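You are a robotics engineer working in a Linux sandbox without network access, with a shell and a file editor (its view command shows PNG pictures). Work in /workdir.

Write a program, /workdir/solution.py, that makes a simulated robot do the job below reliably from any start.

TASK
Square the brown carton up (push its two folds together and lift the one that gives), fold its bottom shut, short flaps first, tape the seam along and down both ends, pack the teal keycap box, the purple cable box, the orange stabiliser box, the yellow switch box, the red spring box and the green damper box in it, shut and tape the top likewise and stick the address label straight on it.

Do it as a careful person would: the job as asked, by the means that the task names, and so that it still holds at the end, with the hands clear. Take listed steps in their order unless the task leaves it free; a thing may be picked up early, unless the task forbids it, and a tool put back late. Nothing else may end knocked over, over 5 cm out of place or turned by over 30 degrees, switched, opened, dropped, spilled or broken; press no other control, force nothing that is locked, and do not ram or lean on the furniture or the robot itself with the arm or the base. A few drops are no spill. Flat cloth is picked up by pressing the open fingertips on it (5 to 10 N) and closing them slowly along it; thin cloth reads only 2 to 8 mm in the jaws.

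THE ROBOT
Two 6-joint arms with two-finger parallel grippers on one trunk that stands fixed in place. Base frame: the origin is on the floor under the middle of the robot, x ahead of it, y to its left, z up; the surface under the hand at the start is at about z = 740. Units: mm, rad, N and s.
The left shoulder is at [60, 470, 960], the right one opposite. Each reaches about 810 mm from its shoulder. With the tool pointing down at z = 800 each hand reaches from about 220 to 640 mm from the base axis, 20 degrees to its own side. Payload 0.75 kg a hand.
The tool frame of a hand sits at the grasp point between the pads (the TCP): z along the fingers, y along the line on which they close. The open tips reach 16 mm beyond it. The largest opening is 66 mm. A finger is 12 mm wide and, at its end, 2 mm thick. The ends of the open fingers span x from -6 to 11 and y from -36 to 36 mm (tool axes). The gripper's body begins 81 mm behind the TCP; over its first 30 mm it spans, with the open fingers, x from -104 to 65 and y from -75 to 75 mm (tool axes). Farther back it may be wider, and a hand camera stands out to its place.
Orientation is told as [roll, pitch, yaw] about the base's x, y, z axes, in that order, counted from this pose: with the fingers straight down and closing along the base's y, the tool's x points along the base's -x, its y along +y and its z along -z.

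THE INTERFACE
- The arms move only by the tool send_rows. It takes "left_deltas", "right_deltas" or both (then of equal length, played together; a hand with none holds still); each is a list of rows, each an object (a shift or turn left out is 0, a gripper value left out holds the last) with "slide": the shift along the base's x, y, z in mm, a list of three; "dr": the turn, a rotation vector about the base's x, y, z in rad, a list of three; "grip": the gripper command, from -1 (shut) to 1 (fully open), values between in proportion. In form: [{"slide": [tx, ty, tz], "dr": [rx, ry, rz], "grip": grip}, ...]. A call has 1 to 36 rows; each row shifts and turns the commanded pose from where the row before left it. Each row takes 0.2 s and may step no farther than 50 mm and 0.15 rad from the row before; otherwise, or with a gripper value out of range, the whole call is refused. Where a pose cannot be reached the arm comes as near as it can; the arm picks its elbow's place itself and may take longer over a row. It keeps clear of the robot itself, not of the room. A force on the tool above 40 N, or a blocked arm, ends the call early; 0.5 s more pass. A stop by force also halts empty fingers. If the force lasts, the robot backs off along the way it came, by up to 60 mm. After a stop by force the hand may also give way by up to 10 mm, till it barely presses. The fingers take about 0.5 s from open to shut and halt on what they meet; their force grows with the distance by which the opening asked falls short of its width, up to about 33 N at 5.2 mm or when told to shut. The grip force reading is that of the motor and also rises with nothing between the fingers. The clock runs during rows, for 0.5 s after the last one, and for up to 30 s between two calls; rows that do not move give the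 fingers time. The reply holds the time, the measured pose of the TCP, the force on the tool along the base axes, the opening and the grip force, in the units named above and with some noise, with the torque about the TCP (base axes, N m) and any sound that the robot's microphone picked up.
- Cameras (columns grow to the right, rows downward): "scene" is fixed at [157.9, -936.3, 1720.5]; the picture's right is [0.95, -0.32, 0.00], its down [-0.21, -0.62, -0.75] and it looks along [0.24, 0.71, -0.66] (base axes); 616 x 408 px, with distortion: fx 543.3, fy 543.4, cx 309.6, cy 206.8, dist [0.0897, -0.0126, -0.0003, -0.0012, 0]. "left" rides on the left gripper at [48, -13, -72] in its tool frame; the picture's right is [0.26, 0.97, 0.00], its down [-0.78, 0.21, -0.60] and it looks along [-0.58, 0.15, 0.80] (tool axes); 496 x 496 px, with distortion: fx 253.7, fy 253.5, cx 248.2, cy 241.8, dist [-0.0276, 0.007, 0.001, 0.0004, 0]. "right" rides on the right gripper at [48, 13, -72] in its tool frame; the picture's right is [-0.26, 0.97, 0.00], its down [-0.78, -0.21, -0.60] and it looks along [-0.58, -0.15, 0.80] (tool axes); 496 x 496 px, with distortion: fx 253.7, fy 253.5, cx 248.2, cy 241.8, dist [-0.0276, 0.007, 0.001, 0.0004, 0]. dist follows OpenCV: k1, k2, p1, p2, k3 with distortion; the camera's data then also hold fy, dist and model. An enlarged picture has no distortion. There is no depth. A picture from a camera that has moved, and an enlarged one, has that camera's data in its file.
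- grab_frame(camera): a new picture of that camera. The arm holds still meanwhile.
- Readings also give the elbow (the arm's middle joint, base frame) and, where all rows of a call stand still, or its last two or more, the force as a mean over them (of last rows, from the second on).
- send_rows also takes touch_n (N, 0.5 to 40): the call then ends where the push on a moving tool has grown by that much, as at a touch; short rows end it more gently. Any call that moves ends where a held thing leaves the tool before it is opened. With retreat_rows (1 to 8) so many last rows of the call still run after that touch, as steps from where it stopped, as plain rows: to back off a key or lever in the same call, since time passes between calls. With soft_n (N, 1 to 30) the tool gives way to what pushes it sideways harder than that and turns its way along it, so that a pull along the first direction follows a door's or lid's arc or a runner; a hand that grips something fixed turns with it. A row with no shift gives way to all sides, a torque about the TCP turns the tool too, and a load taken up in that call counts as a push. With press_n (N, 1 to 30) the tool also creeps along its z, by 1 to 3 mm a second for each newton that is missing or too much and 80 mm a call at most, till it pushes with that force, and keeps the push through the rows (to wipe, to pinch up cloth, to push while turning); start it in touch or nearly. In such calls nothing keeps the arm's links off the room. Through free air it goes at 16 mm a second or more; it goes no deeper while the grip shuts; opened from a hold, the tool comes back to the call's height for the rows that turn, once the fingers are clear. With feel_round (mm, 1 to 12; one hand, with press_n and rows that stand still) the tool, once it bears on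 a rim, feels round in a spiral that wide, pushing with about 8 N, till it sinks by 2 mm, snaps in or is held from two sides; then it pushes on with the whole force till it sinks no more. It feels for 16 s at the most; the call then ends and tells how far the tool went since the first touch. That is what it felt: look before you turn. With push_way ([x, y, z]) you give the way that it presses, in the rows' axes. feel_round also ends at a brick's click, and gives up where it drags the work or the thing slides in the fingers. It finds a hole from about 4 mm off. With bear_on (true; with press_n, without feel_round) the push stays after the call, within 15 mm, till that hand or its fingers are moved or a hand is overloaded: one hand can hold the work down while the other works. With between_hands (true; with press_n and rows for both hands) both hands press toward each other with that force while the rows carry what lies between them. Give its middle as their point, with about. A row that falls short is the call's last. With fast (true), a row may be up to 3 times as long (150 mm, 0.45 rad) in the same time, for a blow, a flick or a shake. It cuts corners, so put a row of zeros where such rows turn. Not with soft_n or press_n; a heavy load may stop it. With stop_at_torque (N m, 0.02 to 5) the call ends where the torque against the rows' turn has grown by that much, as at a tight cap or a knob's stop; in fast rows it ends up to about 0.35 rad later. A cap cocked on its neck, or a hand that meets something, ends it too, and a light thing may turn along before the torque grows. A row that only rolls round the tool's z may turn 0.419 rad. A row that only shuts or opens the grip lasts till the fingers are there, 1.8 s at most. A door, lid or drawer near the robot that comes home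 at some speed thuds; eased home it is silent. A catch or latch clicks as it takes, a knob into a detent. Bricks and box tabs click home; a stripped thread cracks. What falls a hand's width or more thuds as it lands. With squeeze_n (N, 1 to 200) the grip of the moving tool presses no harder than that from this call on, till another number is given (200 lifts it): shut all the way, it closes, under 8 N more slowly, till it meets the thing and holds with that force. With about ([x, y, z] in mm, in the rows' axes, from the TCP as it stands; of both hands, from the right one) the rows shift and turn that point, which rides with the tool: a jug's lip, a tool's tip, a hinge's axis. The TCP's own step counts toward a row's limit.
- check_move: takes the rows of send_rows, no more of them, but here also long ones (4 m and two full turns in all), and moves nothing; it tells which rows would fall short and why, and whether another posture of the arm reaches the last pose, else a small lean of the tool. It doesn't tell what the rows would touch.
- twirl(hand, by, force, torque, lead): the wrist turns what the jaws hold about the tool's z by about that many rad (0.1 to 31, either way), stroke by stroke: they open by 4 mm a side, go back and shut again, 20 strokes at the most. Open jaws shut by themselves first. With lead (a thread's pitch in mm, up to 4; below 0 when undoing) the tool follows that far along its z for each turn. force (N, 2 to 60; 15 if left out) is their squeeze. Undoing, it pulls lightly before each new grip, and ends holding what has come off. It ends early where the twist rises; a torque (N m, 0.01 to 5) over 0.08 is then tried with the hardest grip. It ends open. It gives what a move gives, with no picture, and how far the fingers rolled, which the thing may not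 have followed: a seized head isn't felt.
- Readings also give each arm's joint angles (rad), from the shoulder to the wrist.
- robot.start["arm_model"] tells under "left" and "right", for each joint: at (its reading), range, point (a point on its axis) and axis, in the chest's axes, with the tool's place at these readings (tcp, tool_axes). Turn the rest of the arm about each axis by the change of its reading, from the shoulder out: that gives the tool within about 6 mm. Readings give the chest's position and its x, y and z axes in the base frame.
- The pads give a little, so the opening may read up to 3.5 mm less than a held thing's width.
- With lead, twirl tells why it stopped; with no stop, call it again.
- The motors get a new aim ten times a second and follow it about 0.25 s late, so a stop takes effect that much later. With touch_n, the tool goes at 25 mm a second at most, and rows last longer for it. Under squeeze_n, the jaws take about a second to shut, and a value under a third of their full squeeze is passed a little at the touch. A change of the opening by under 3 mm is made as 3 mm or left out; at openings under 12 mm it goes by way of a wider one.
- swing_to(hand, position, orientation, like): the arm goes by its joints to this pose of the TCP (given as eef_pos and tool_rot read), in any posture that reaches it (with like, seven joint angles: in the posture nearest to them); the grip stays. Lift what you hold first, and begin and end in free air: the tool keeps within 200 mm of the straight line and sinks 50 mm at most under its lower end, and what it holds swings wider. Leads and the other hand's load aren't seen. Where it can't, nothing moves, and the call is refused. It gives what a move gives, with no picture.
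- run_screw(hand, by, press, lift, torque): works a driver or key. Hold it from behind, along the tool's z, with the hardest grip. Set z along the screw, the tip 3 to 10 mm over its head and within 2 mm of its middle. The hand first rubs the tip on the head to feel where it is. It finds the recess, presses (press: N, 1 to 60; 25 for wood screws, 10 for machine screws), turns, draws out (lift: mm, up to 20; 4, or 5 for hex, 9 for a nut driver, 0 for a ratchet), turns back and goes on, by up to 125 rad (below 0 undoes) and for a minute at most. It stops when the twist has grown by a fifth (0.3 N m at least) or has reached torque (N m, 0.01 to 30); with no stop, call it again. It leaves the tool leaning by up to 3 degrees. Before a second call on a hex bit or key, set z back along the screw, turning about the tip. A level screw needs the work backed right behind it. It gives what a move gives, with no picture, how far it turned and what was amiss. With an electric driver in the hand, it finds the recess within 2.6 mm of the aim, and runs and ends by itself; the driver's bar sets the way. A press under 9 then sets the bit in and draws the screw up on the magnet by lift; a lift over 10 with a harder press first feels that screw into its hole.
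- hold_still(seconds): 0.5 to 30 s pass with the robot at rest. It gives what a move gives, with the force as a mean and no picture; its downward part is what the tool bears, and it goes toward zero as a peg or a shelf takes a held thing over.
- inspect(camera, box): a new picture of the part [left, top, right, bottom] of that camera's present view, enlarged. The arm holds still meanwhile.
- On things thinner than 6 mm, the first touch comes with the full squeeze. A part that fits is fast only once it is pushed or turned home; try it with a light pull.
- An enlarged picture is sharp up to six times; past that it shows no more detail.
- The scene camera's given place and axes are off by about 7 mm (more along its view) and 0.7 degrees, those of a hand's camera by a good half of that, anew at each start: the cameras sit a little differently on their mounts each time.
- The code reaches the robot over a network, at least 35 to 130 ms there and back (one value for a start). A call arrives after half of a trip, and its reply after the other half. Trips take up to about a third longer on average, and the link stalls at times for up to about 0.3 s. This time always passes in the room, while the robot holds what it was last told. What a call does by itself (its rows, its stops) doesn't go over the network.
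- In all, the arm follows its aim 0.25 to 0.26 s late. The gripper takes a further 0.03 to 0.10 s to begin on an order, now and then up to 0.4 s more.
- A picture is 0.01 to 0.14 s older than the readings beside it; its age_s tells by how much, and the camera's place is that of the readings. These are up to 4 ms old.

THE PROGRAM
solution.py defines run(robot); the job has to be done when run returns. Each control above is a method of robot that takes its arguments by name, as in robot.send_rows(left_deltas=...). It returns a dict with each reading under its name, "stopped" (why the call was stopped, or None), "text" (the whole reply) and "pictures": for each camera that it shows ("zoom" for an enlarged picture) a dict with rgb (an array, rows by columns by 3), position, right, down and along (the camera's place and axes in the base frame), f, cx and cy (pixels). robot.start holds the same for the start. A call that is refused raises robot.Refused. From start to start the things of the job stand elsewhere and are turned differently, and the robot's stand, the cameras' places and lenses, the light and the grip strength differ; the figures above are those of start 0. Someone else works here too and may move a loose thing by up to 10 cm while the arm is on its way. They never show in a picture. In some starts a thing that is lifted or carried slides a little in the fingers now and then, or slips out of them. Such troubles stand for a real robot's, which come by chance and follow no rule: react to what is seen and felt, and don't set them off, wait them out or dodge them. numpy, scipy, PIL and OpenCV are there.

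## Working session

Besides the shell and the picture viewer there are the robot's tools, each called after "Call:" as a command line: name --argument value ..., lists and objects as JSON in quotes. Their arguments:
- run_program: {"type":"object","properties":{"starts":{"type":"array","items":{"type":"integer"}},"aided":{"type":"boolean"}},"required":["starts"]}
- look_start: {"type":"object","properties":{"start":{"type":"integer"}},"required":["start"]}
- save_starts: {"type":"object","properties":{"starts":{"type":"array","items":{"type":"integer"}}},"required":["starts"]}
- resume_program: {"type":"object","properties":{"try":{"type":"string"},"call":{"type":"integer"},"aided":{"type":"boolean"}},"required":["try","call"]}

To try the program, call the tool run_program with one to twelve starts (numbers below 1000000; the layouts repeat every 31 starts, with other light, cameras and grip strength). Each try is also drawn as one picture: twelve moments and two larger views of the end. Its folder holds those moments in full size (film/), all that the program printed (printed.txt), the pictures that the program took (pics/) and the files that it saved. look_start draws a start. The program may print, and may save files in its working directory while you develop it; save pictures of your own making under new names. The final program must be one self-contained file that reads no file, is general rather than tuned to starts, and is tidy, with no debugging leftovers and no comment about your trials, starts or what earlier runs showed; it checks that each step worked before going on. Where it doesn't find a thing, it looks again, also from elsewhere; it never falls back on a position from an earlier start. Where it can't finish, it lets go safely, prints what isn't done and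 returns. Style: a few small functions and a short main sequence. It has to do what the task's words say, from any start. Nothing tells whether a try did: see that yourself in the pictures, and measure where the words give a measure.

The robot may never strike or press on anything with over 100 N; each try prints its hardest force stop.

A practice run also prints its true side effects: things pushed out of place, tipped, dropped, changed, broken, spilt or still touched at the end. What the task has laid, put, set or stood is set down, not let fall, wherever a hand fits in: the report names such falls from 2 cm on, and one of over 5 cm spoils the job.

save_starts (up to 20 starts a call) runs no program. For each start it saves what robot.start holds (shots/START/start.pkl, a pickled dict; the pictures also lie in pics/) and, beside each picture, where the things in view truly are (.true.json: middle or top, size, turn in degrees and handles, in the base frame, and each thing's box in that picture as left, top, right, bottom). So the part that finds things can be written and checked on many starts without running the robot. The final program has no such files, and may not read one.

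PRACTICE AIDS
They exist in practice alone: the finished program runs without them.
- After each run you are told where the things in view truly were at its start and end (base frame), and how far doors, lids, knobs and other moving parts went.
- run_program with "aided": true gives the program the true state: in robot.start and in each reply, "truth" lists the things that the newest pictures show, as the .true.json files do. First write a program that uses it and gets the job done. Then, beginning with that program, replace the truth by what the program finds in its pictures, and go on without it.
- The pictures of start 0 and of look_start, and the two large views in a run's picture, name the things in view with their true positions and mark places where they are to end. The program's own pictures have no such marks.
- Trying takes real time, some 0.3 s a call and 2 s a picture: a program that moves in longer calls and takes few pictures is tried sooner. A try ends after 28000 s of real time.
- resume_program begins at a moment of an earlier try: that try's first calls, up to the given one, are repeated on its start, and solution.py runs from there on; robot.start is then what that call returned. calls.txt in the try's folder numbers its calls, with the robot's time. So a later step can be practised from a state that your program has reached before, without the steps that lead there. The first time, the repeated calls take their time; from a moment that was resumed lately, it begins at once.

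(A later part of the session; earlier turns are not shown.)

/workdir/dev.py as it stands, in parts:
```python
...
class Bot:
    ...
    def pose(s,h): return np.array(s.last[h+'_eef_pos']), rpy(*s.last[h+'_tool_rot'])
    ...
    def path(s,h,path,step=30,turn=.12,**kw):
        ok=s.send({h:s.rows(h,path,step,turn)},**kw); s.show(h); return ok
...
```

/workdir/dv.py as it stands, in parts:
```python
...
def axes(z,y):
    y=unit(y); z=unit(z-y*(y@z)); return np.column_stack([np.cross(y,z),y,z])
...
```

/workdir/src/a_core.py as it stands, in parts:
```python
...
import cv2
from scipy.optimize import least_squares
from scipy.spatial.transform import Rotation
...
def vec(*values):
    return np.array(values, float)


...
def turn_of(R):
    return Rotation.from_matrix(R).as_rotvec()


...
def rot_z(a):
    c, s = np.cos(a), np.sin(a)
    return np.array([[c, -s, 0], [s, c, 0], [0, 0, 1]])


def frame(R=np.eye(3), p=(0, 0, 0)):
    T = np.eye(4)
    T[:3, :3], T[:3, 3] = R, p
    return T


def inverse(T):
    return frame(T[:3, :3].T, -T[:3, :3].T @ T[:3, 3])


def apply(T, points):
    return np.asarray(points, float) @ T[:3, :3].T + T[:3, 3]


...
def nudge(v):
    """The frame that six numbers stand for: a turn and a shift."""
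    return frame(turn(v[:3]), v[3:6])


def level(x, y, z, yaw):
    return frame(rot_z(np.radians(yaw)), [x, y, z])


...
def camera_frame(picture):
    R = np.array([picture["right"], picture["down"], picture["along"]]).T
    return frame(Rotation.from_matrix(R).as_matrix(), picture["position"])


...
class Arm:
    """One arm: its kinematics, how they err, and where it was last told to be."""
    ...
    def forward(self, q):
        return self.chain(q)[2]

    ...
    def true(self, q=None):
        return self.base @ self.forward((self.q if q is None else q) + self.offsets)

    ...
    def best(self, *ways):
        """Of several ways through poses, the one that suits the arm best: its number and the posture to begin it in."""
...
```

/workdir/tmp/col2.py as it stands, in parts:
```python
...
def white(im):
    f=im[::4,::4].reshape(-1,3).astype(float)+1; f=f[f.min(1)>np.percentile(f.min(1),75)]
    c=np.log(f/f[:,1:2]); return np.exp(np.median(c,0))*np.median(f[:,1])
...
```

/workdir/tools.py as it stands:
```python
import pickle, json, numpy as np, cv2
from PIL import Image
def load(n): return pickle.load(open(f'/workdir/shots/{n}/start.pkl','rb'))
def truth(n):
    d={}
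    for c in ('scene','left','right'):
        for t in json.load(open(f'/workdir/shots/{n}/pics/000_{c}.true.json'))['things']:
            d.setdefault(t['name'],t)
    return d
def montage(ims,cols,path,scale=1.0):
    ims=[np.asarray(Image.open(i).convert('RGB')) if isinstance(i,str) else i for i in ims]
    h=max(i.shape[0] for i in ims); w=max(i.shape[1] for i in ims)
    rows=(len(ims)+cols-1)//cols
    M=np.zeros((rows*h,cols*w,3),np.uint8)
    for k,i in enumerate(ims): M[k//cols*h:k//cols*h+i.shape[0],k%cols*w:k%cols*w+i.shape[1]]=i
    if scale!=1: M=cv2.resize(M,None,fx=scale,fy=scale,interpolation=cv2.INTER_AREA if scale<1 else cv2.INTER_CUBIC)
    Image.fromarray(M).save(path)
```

View /workdir/tmp/m.png

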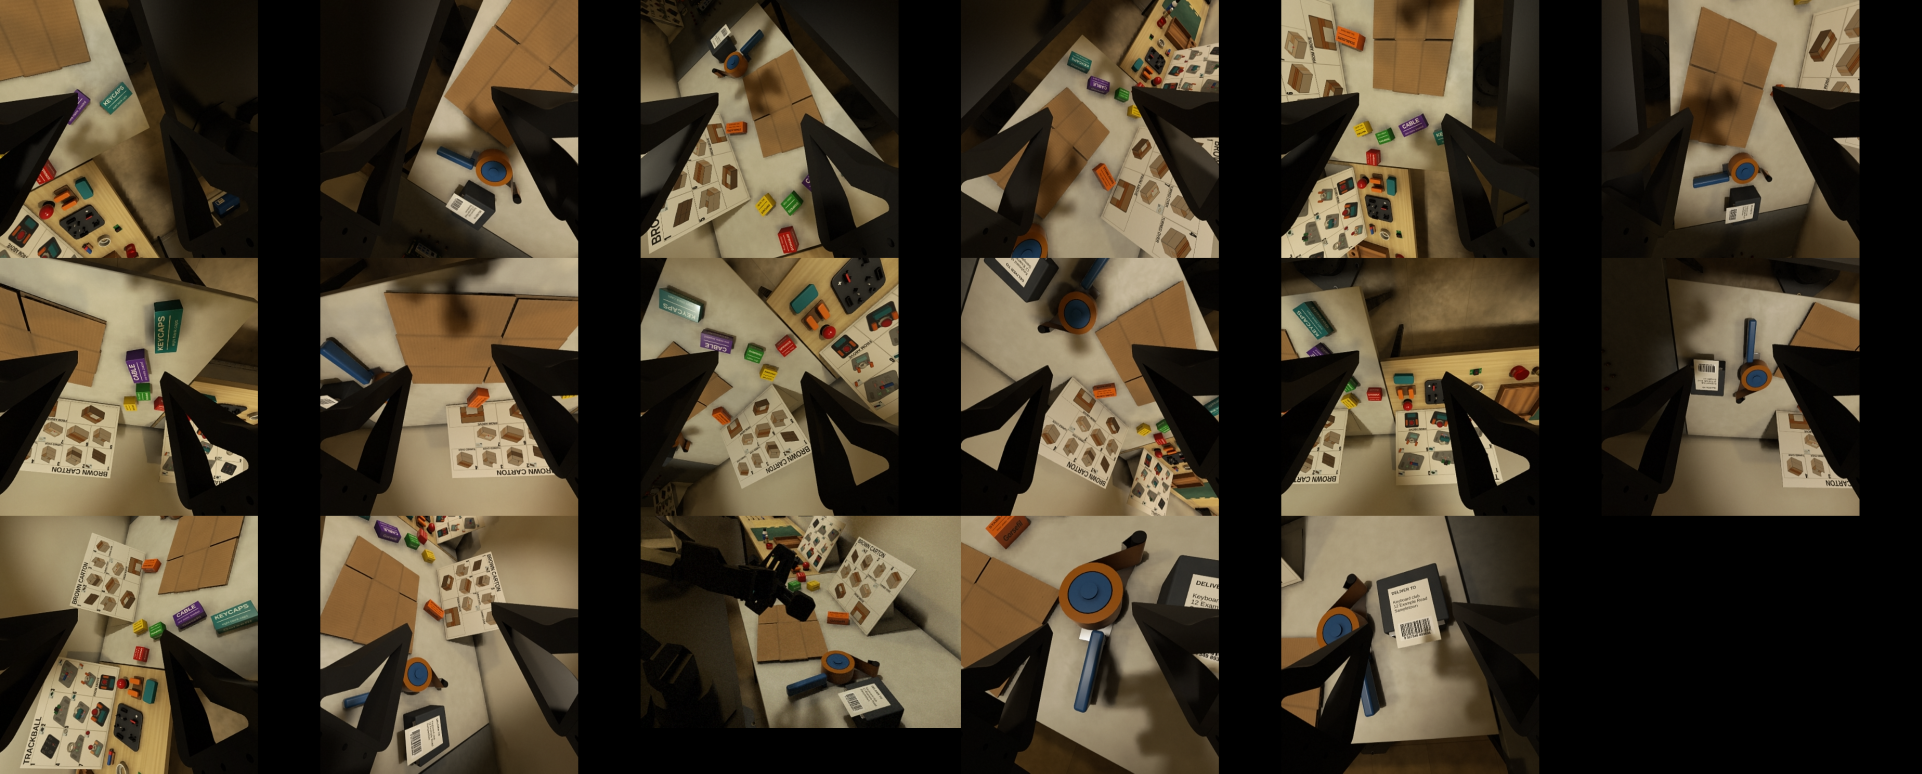

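```bash
cd /workdir; cat > src/b_see.py <<'E'
from a_core import *


# ---------------------------------------------------------------- pictures

class View:
    """A picture, the place of its camera and its colours as they would be in white light."""

    def __init__(self, picture, arm=None, white=None):
        self.rgb, self.arm = picture["rgb"].astype(np.float32), arm
        self.told = self.pose = camera_frame(picture)
        self.q = None if arm is None else arm.q
        self.focal, self.middle = vec(picture["f"], picture.get("fy", picture["f"])), vec(picture["cx"], picture["cy"])
        self.dist = np.array(picture.get("dist", np.zeros(5)), float)
        light = self.rgb[::4, ::4].reshape(-1, 3) + 1
        light = light[light.min(axis=1) >= np.percentile(light.min(axis=1), 75)]
        self.white = np.median(light, axis=0)
        self.balance(self.white if white is None else white)

    def balance(self, white):
        self.hsv = cv2.cvtColor((self.rgb * (white[1] / self.white[1] / white)).astype(np.float32), cv2.COLOR_RGB2HSV)
        self.dark = (self.hsv[..., 2] < 0.12) | ((self.hsv[..., 2] < 0.36) & (self.hsv[..., 1] < 0.3))

    def place(self, scene_error=np.eye(4)):
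        """Correct the camera's told place by what is known of the errors."""
        if self.arm is None:
            self.pose = self.told @ scene_error
        else:
            self.pose = self.arm.true(self.q) @ inverse(self.arm.forward(self.q)) @ self.told @ self.arm.mount
        return self

    def project(self, points):
        x = apply(inverse(self.pose), points)
        u = x[..., :2] / np.maximum(x[..., 2:], 1)
        k1, k2, p1, p2, _ = self.dist
        a, b, r2 = *np.clip(np.moveaxis(u, -1, 0), -2, 2), np.minimum((u ** 2).sum(axis=-1), 3)
        bent = np.stack([2 * p1 * a * b + p2 * (r2 + 2 * a * a), p1 * (r2 + 2 * b * b) + 2 * p2 * a * b], axis=-1)
        return (u * (1 + k1 * r2 + k2 * r2 ** 2)[..., None] + bent) * self.focal + self.middle

    def rays(self, pixels):
        """Unit directions in the camera's own axes."""
        u = cv2.undistortPoints(((np.asarray(pixels, float) - self.middle) / self.focal).reshape(-1, 1, 2), np.eye(3), self.dist)
        rays = np.c_[u.reshape(-1, 2), np.ones(len(u))]
        return rays / np.linalg.norm(rays, axis=1, keepdims=True)

    def mask(self, colour):
        hue, width, low, high, least = COLOURS[colour]
        h, s, v = np.moveaxis(self.hsv, -1, 0)
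        return ((np.abs((h - hue + 180) % 360 - 180) <= width) & (s >= low) & (s <= high) & (v > least)).astype(np.float32)


COLOURS = {"teal": (184, 20, 0.3, 1, 0.13), "purple": (270, 30, 0.3, 1, 0.13), "orange": (22, 6, 0.62, 1, 0.2),          # hue, its width,
           "yellow": (48, 9, 0.6, 1, 0.2), "red": (3, 11, 0.5, 1, 0.15), "green": (111, 28, 0.35, 1, 0.13),          # saturation from and to,
           "card": (31, 7, 0.33, 0.8, 0.12), "blue": (213, 16, 0.35, 1, 0.13), "white": (0, 180, 0, 0.22, 0.5)}          # least brightness


def sample(image, pixels):
    """Values of an image at these pixels; not a number outside it."""
    flat = np.clip(pixels, -9, 9999).reshape(-1, 2).astype(np.float32)
    padded = np.resize(flat, (len(flat) // 1024 + 1, 1024, 2))
    values = cv2.remap(image.astype(np.float32, copy=False), padded, None, cv2.INTER_LINEAR, borderValue=(np.nan,) * 3)
    return values.reshape(-1, *image.shape[2:])[:len(flat)].reshape(pixels.shape[:-1] + image.shape[2:])


def solve(residuals, x, scale, prior, origin=0):
    """One robust Gauss-Newton step. prior tells how far each number is expected to lie from origin."""
    r = residuals(x)
    weight = 1 / (1 + (r / scale) ** 2) / scale
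    J = np.array([(residuals(x + step) - r) * 100 * weight for step in np.diag(prior) / 100]).T
    return x - prior * np.linalg.solve(J.T @ J + np.eye(len(x)), J.T @ (r * weight) + (x - origin) / prior)


def matches(views):
    """Features that two views share: the numbers of the views and the two rays."""
    found, rows, sift = [], [], cv2.SIFT_create(1200, contrastThreshold=0.02, enable_precise_upscale=True)
    for view in views:
        grey = cv2.cvtColor(np.sqrt(view.rgb * 255), cv2.COLOR_RGB2GRAY).astype(np.uint8)
        points, marks = sift.detectAndCompute(grey, 1 - cv2.dilate(view.dark.astype(np.uint8) & (cv2.blur(grey, (9, 9)) < 110), np.ones((7, 7))))
        found.append(None if len(points) < 9 else (view.rays([p.pt for p in points]), np.sqrt(marks / marks.sum(axis=1, keepdims=True))))
    for i, j in combinations([k for k, f in enumerate(found) if f], 2):
        unlike = 1 - found[i][1] @ found[j][1].T
        best, (first, second) = unlike.argmin(axis=1), np.partition(unlike, 1, axis=1)[:, :2].T
        good = (first < 0.6 * second) & (unlike.argmin(axis=0)[best] == np.arange(len(best)))
        rows.append(np.c_[np.tile([i, j], (good.sum(), 1)), found[i][0][good], found[j][0][best[good]]])
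    rows = np.concatenate(rows)
    return rows[:, 0].astype(int), rows[:, 1].astype(int), rows[:, 2:5], rows[:, 5:]


def calibrate(arms, views):
    """Find the errors of both arms and their cameras that make rays to shared features meet. Tells how many then do."""
    i, j, first, second = matches(views)

    def misses(x):
        for arm, part in zip(arms, x.reshape(2, 3, 6)):
            arm.offsets, arm.mount = part[0], nudge(part[1])
            arm.base = frame(p=arm.shoulder) @ nudge(part[2]) @ frame(p=-arm.shoulder)
        poses = np.array([view.place().pose for view in views])
        a, b = np.einsum("nij,nj->ni", poses[i, :3, :3], first), np.einsum("nij,nj->ni", poses[j, :3, :3], second)
        across_a, across_b = (np.cross(poses[j, :3, 3] - poses[i, :3, 3], ray) for ray in (a, b))
        return views[0].focal[0] * (across_a * b).sum(axis=1) / np.sqrt((across_a ** 2 + across_b ** 2).sum(axis=1) + 1)

    prior = np.tile([0.01, 0.01, 0.015, 0.04, 0.04, 0.04, 0.005, 0.005, 0.005, 3, 3, 8, 0.002, 0.002, 0.001, 5, 5, 3], 2)
    x = np.zeros(36)
    for scale in (40, 20, 10, 5, 3, 2, 1.2, 0.8, 0.8, 0.8):
        x = solve(misses, x, scale, prior)
    return (np.abs(misses(x)) < 0.7).sum()
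E
sed -i 's/^from scipy.optimize import least_squares$/from itertools import combinations/; s/self.offsets, self.base = np.zeros(6), np.eye(4)          # how the joints. readings and the arm.s mount are off/self.offsets, self.base, self.mount = np.zeros(6), np.eye(4), np.eye(4)          # errors of the joints, the foot and the camera/' src/a_core.py
cat > tmp/sv.py <<'E'
import sys,pickle,time; sys.path.insert(0,'/workdir/src'); sys.path.insert(0,'/workdir')
from b_see import *
import tools
np.set_printoptions(precision=2,suppress=True,linewidth=220)
def get(run,n):
    d=pickle.load(open(f'/workdir/runs/{run}_start{n}/data.pkl','rb')); arms={s:Arm(s,d['start']) for s in('left','right')}; V=[]
    for s in d['shots']:
        a=arms.get(s['cam'])
        if a: a.q=s['q'][a.side]
        V.append(View(s['pic'],a))
    T={t['name']:t for s in d['shots'] for t in s['truth']}
    return list(arms.values()),V,T
if __name__=='__main__':
  ims=[]
  for n in (2,12,18):
    arms,V,T=get('065',n); t0=time.time(); k=calibrate(arms,V[:14]); print(n,k,time.time()-t0)
    for a in arms: print(a.side,np.degrees(a.offsets),np.degrees(turn_of(a.mount[:3,:3])),a.mount[:3,3],np.degrees(turn_of(a.base[:3,:3])),apply(a.base,a.shoulder)-a.shoulder)
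    print(np.array([v.white/v.white[1] for v in V])[:,[0,2]].T,[int(v.white[1]) for v in V])
    G=np.stack(np.meshgrid(np.arange(900,150,-2.5),np.arange(750,-750,-2.5),indexing='ij'),-1)
    for z in (750,):
        S=[]
        for v in V[:14]:
            u=v.project(np.dstack([G,np.full(G.shape[:2],z)])); c=sample(v.rgb/v.white,u); c[~(sample(v.dark,u)<.1)]=np.nan; S.append(c)
        ims.append((np.nan_to_num(np.nanmedian(S,0))*200).clip(0,255).astype(np.uint8))
  tools.montage(ims,2,'/workdir/tmp/m.png',1.3)
E
python3 tmp/sv.py 2>&1 | grep -v Warn
```

```text
  ims.append((np.nan_to_num(np.nanmedian(S,0))*200).clip(0,255).astype(np.uint8))
2 3092 1.322669267654419
left [-0.54 -0.27 -0.57  2.51  1.65 -2.88] [-0.27  0.02  0.04] [  3.53   0.38 -10.28] [0.01 0.06 0.01] [ 3.26  2.12 -1.91]
right [ 0.16 -0.01  0.09 -1.29 -0.08 -4.24] [ 0.15 -0.12 -0.19] [1.8  2.38 8.19] [ 0.04 -0.06  0.  ] [-3.26 -2.13  1.91]
[[1.3  1.38 1.12 1.09 1.13 1.11 1.13 1.11 1.12 1.1  1.13 1.11 1.13 1.11 1.15 1.1  1.1 ]
 [0.62 0.65 0.77 0.81 0.77 0.82 0.77 0.81 0.77 0.82 0.76 0.79 0.77 0.81 0.78 0.82 0.82]] [132, 117, 165, 158, 173, 152, 175, 171, 156, 172, 172, 168, 166, 165, 171, 172, 168]
12 1562 1.1240801811218262
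left [-0.68 -0.41  0.21  1.24  1.34  0.72] [-0.15  0.12  0.07] [0.83 0.44 1.25] [0.   0.07 0.01] [ 2.68  0.08 -1.16]
right [-0.11  0.16 -0.04  1.16 -1.58  1.87] [-0.14  0.06  0.07] [ 1.56 -0.73 -7.42] [ 0.02 -0.07 -0.  ] [-2.68 -0.08  1.16]
[[1.29 1.12 1.18 1.11 1.18 1.11 1.18 1.11 1.16 1.1  1.18 1.11 1.17 1.11 1.18 1.1  1.09]
 [0.62 0.81 0.74 0.78 0.74 0.78 0.73 0.77 0.76 0.79 0.73 0.77 0.75 0.77 0.74 0.78 0.78]] [111, 126, 137, 136, 139, 133, 131, 151, 153, 152, 123, 140, 142, 142, 141, 147, 148]
18 2067 1.1012012958526611
left [ 0.08 -0.1   0.13  0.33 -1.57 -0.3 ] [0.24 0.2  0.09] [ 5.91 -1.94 -1.45] [-0.02  0.01 -0.  ] [-1.84 -0.2  -0.09]
right [-0.31  0.35 -0.41  0.5   1.12 -0.82] [ 0.06 -0.07 -0.07] [ 0.53  3.02 -2.92] [ 0.02 -0.01 -0.  ] [1.85 0.2  0.09]
[[1.14 1.17 1.08 1.09 1.07 1.09 1.07 1.1  1.08 1.1  1.1  1.1  1.08 1.09 1.07 1.09 1.1 ]
 [0.66 0.79 0.78 0.8  0.78 0.8  0.79 0.82 0.79 0.8  0.73 0.8  0.79 0.8  0.78 0.8  0.8 ]] [146, 132, 156, 156, 176, 155, 175, 166, 151, 163, 153, 145, 171, 164, 148, 152, 157]
```

View /workdir/tmp/m.png

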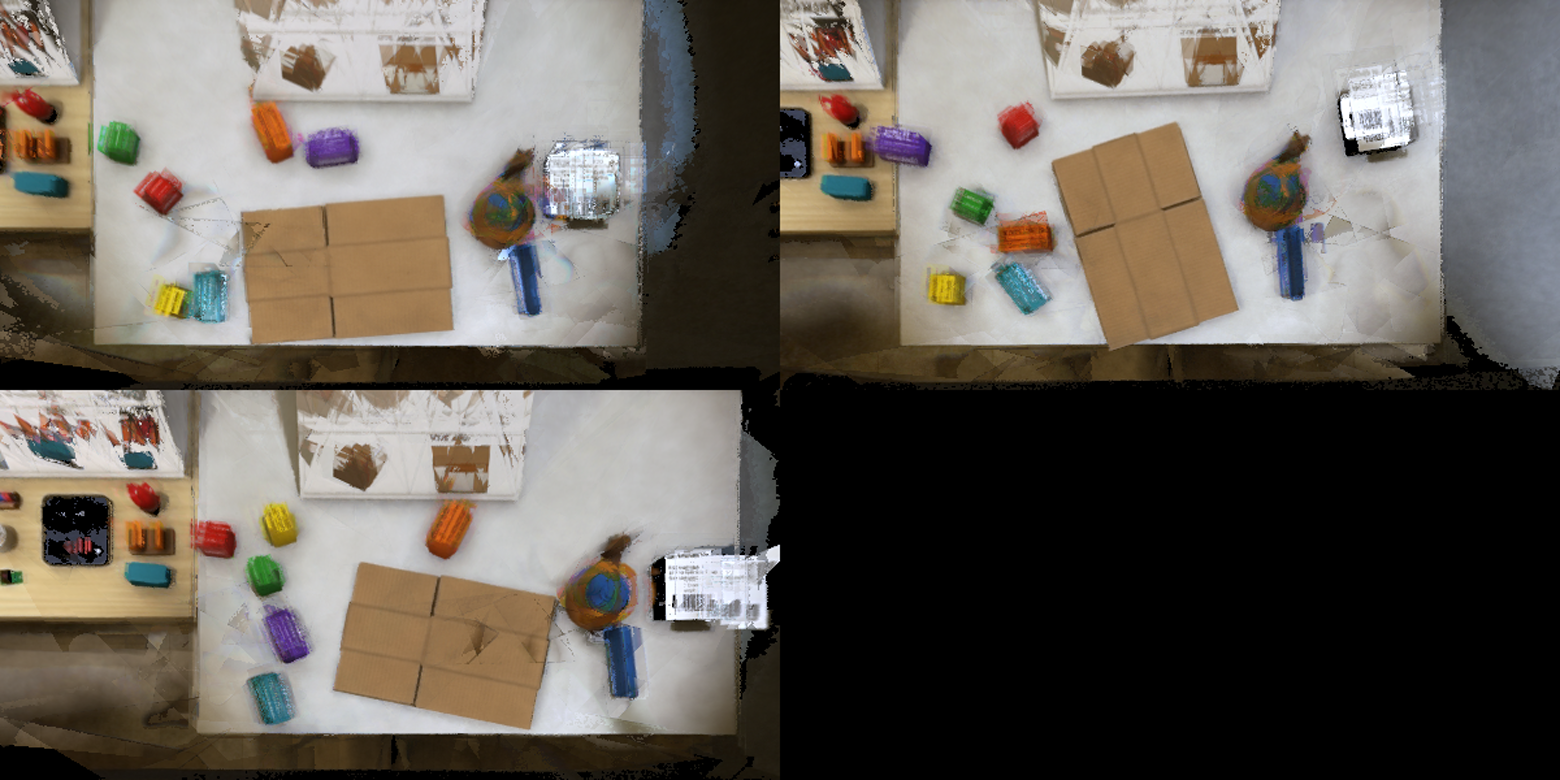

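```bash
cd /workdir; cat >> src/b_see.py <<'E'


# ---------------------------------------------------------------- shapes: lists of blocks, each a frame and its half sizes

EDGES = np.array([np.roll([0, a, b], k) for k in range(3) for a in (-1, 1) for b in (-1, 1)], float)          # their middles


def block(T, low, high):
    return T @ frame(p=(vec(*low) + high) / 2), np.abs(vec(*high) - low) / 2


def disc(T, radius, low, high):
    a, b = radius * np.cos(np.pi / 20), radius * np.sin(np.pi / 20)
    return [block(T @ level(0, 0, 0, yaw), (-a, -b, low), (a, b, high)) for yaw in range(0, 180, 18)]


def stacked(blocks):
    return np.array([T for T, _ in blocks]), np.array([half for _, half in blocks])


def local(blocks, points):
    """The points in the axes of each block."""
    frames, _ = stacked(blocks)
    return (points - frames[:, None, :3, 3]) @ frames[:, :3, :3]


def on_blocks(blocks, which, where):
    frames, halves = stacked(blocks)
    return np.einsum("nij,nj->ni", frames[which, :3, :3], halves[which] * where) + frames[which, :3, 3]


def distance(blocks, points):
    """How far each point lies outside the shape."""
    beyond = np.abs(local(blocks, points)) - stacked(blocks)[1][:, None]
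    return (np.linalg.norm(np.maximum(beyond, 0), axis=2) + np.minimum(beyond.max(axis=2), 0)).min(axis=0)


def meets(blocks, eye, points):
    """How far along the rays from eye through the points they first meet the shape, in lengths of that way."""
    origin, halves = local(blocks, eye[None]), stacked(blocks)[1][:, None]
    way = local(blocks, points) - origin + 1e-9
    enter, leave = ((-halves * np.sign(way) - origin) / way).max(axis=2), ((halves * np.sign(way) - origin) / way).min(axis=2)
    return np.where((enter < leave) & (leave > 0), enter, np.inf).min(axis=0)


def outline(blocks, view):
    """Points on the shape's outline in a view: their blocks, their places on these, and the way outward for one pixel."""
    eye, rows = view.pose[:3, 3], []
    for number, (T, half) in enumerate(blocks):
        facing = (EDGES * apply(inverse(T), eye) > half).sum(axis=1)
        for middle in EDGES[facing == 1]:
            along = (middle == 0) * 1.0
            n = min(40, int(half @ along * view.focal[0] / np.linalg.norm(apply(T, middle * half) - eye) / 2.5))
            rows += [np.r_[number, middle + t * along, T[:3, :3] @ along, T[:3, :3] @ middle] for t in (2 * np.arange(n) + 1) / max(n, 1) - 1]
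    rows = np.reshape(rows, (-1, 10))
    which, where = rows[:, 0].astype(int), rows[:, 1:4]
    points = on_blocks(blocks, which, where)
    depth, out = (points - eye) @ view.pose[:3, 2], np.cross(points - eye, rows[:, 4:7])
    out *= (np.sign((out * rows[:, 7:]).sum(axis=1)) / np.linalg.norm(out, axis=1) * depth / view.focal[0])[:, None]
    keep = (depth > 40) & np.isinf(meets(blocks, eye, points + 1.2 * out)) & np.isinf(meets(blocks, eye, points + 4 * out))
    keep &= np.isfinite(sample(view.dark, view.project(points)))
    return which[keep], where[keep], out[keep]


def borders(view, mask, points, out, reach, on_dark):
    """Where the border of a colour lies near these points: pixels, outward normals, which were found and which are in plain view."""
    pixels = view.project(points)
    normals = view.project(points + out) - pixels
    normals /= np.linalg.norm(normals, axis=1, keepdims=True) + 1e-9
    steps = np.arange(-reach - 2.5, reach + 2.6, 0.5)
    lines = pixels[:, None] + steps[:, None] * normals[:, None]
    rgb, inside, dark = sample(view.rgb, lines), sample(mask, lines), sample(view.dark, lines) * (not on_dark)
    contrast = np.linalg.norm(rgb[:, 6:-4] - rgb[:, 4:-6], axis=2)
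    score = np.nan_to_num(np.sqrt(contrast) * (contrast > 7) * inside[:, :-10] * (1 - 0.8 * inside[:, 10:]) * (1 - dark[:, 10:]))
    best, rows = np.clip((score / (1 + (steps[5:-5] / reach) ** 2)).argmax(axis=1), 1, score.shape[1] - 2), np.arange(len(score))
    before, peak, after = (contrast[rows, best + k] for k in (-1, 0, 1))
    shift = steps[5 + best] + np.clip(np.nan_to_num((before - after) / np.minimum(before - 2 * peak + after, -1e-6)), -2, 2) / 4
    return pixels + shift[:, None] * normals, normals, score[rows, best] > 1, dark[:, len(steps) // 2 + np.array([-5, 5])].max(axis=1) < 0.5


def fit(shape, colour, views, x, prior, reaches=(10, 6, 3, 2)):
    """Fit the outline of shape(x) to a colour in the views. Gives x, the share of the outline that agrees, and its length."""
    masks = [cv2.morphologyEx(view.mask(colour), cv2.MORPH_CLOSE, np.ones((3, 3))) for view in views]
    origin = x = np.asarray(x, float)
    for reach in reaches:
        blocks, seen, plain = shape(x), [], 0
        for view, mask in zip(views, masks):
            which, where, out = outline(blocks, view)
            if len(which):
                pixels, normals, found, clear = borders(view, mask, on_blocks(blocks, which, where), out, reach, colour == "white")
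                seen.append((view, which[found], where[found], pixels[found], normals[found]))
                plain += (clear | found).sum()

        def misses(x):
            blocks = shape(x)
            return np.concatenate([[]] + [((view.project(on_blocks(blocks, which, where)) - pixels) * normals).sum(axis=1)
                                          for view, which, where, pixels, normals in seen])

        for _ in range(3):
            x = solve(misses, x, max(1.2, reach / 2), np.asarray(prior, float), origin)
    agree = (np.abs(misses(x)) < 1.3).sum()
    return x, agree / max(plain, 1), agree


def seek(blocks, colour, views, reach, turning):
    """The level shift and turn, of up to reach mm and turning degrees, that best lays the shape's outline on a colour."""
    middle, step = stacked(blocks)[0][:, :3, 3].mean(axis=0), max(reach / 10, 4)
    shifts = np.array([[x, y, 0] for x in np.arange(-reach, reach + 1, step) for y in np.arange(-reach, reach + 1, step)])
    yaws = np.linspace(-turning, turning, 2 * int(turning / 7) + 1)
    score = np.zeros((len(yaws), len(shifts)))
    for view in views:
        which, where, out = (a[::3] for a in outline(blocks, view))
        if len(which):
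            mask = cv2.GaussianBlur(view.mask(colour) + 0.4 * view.dark, (0, 0), 2)
            for side in (-1, 1):
                points = on_blocks(blocks, which, where) - middle + side * step * out / np.linalg.norm(out, axis=1, keepdims=True)
                for k, yaw in enumerate(yaws):
                    values = sample(mask, view.project(apply(level(*middle, yaw), points) + shifts[:, None]))
                    score[k] -= side * np.nan_to_num(values, nan=0.4).sum(axis=1)
    k, n = np.unravel_index(score.argmax(), score.shape)
    return level(*(middle + shifts[n]), yaws[k]) @ frame(p=-middle)


# ---------------------------------------------------------------- the table from above

CELL = 4.0
PLAN = np.stack(np.meshgrid(np.arange(160, 861, CELL), np.arange(-760, 761, CELL), indexing="ij"), axis=-1)


def plan(views, colour, z):
    """For each cell of the plan, the share of the views that show this colour there at height z."""
    shown, seen = np.zeros(PLAN.shape[:2]), np.full(PLAN.shape[:2], 0.3)
    for view in views:
        points = np.dstack([PLAN, np.full(PLAN.shape[:2], z)])
        pixels, way = view.project(points), view.pose[:3, 3] - points
        weight = np.nan_to_num(1 - sample(view.dark, pixels)) * np.maximum(way[..., 2] / np.linalg.norm(way, axis=2), 0) ** 2
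        shown, seen = shown + weight * np.nan_to_num(sample(view.mask(colour), pixels)), seen + weight
    return (shown / seen).astype(np.float32)


def best_rectangle(image, half, allowed):
    """Where on a plan a rectangle is filled best and its surroundings least: x, y, yaw and how well."""
    n = int(np.hypot(*half[:2]) / CELL) + 5
    cells, found = np.stack(np.meshgrid(*[np.arange(-n, n + 1) * CELL] * 2, indexing="ij"), axis=-1), []
    for yaw in range(0, 180, 6):
        beyond = (np.abs(cells @ rot_z(np.radians(yaw))[:2, :2]) - half[:2]).max(axis=2)
        inner, ring = beyond < 0, (beyond > 3) & (beyond < 16)
        score = cv2.filter2D(image, -1, inner / inner.sum() - ring / ring.sum(), borderType=cv2.BORDER_CONSTANT) * allowed
        found.append((*PLAN.reshape(-1, 2)[score.argmax()], yaw, score.max()))
    return max(found, key=lambda place: place[3])
E
cat > tmp/sv2.py <<'E'
import sys; sys.path.insert(0,'/workdir/tmp')
from sv import *
BOXES = {name: vec(45 if i < 3 else 27.5, 22.5, 18) for i, name in enumerate(['teal','purple','orange','yellow','red','green'])}
def draw(v,blocks,im=None):
    im=v.rgb.astype(np.uint8).copy() if im is None else im
    w,wh,o=outline(blocks,v)
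    for u in v.project(on_blocks(blocks,w,wh)): cv2.circle(im,tuple(np.round(u).astype(int)),0,(0,255,255),-1)
    return im
def prep(run,n):
    arms,V,T=get(run,n); calibrate(arms,V[:14])
    for a in arms:
        w=np.median([v.white/v.white[1] for v in V[:14] if v.arm is a],axis=0)
        for v in V:
            if v.arm is a: v.place().balance(w)
    return arms,V,T
if __name__=='__main__':
 ims=[]
 for n in (2,12,18):
    arms,V,T=prep('065',n); W=V[:14]; t0=time.time()
    white=plan(W,'white',740); ims.append(np.dstack([white,plan(W,'card',750),plan(W,'blue',780)])[::-1,::-1]*255)
    for name,half in BOXES.items():
        t=next(t for k,t in T.items() if k.startswith(name)); ok=np.linalg.norm(PLAN-t['centre'][:2],axis=2)<100
        x,y,yaw,s=best_rectangle(plan(W,name,768),half,ok)
        p,sup,m=fit(lambda p:[(level(*p),half)],name,W,[x,y,758,yaw],[8,8,4,10])
        print(n,name,'%.2f'%s,(p[:3]-t['centre']).round(1),round((p[3]-t['yaw']+90)%180-90,1),'%.2f'%sup,m,t['centre'][:2])
    print(best_rectangle(plan(W,'card',750),vec(195,126),1),time.time()-t0)
 tools.montage([i.astype(np.uint8) for i in ims],3,'/workdir/tmp/m.png',1.5)
E
python3 tmp/sv2.py
```

```text
2 teal 0.51 [ 0.3 -0.6  0. ] -0.2 0.69 124 [328.0, 344.0]
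2 purple 0.68 [ 0.5 -3.4  1.8] -0.5 0.83 196 [608.0, 115.0]
2 orange 0.67 [ 2.  -2.8  1.4] -0.4 0.88 206 [638.0, 228.0]
2 yellow 0.68 [ 0.5 -0.4 -0.3] 0.2 0.82 117 [320.0, 410.0]
2 red 0.66 [ 1.7 -1.1  1.4] 0.5 0.93 135 [523.0, 438.0]
2 green 0.61 [ 2.7 -0.8  2.1] 0.4 0.96 129 [616.0, 514.0]
(np.float64(380.0), np.float64(84.0), 96, np.float32(0.7950535)) 2.295248031616211
12 teal 0.53 [-0.   0.5 -1. ] 0.7 0.69 154 [346.0, 283.0]
12 purple 0.64 [-2.4  2.6  0.1] 0.2 0.85 135 [615.0, 509.0]
12 orange 0.71 [-0.3  1.1 -0.6] 0.3 0.82 170 [439.0, 274.0]
12 yellow 0.77 [-1.2  1.6 -1.1] 1.0 0.97 145 [345.0, 422.0]
12 red 0.56 [-0.9  2.4  0.2] -0.2 0.93 151 [653.0, 287.0]
12 green 0.75 [-1.   1.2 -0.6] 0.2 0.88 135 [501.0, 375.0]
(np.float64(448.0), np.float64(52.0), 18, np.float32(0.8231393)) 2.367180109024048
18 teal 0.61 [ 2.3 -0.8 -0.7] -0.2 0.81 172 [305.0, 229.0]
18 purple 0.71 [ 1.8 -1.3 -0. ] -0.6 0.93 216 [423.0, 200.0]
18 orange 0.68 [ 1.7 -1.9 -0.5] 0.2 0.91 203 [627.0, -110.0]
18 yellow 0.67 [ 1.5 -1.7 -0.6] -0.6 0.92 172 [634.0, 213.0]
18 red 0.59 [ 2.8 -2.1 -0.4] -0.4 0.94 164 [604.0, 334.0]
18 green 0.64 [ 1.6 -1.7 -0.1] -0.1 0.95 166 [538.0, 241.0]
(np.float64(412.0), np.float64(-104.0), 78, np.float32(0.84887165)) 2.442868232727051
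```

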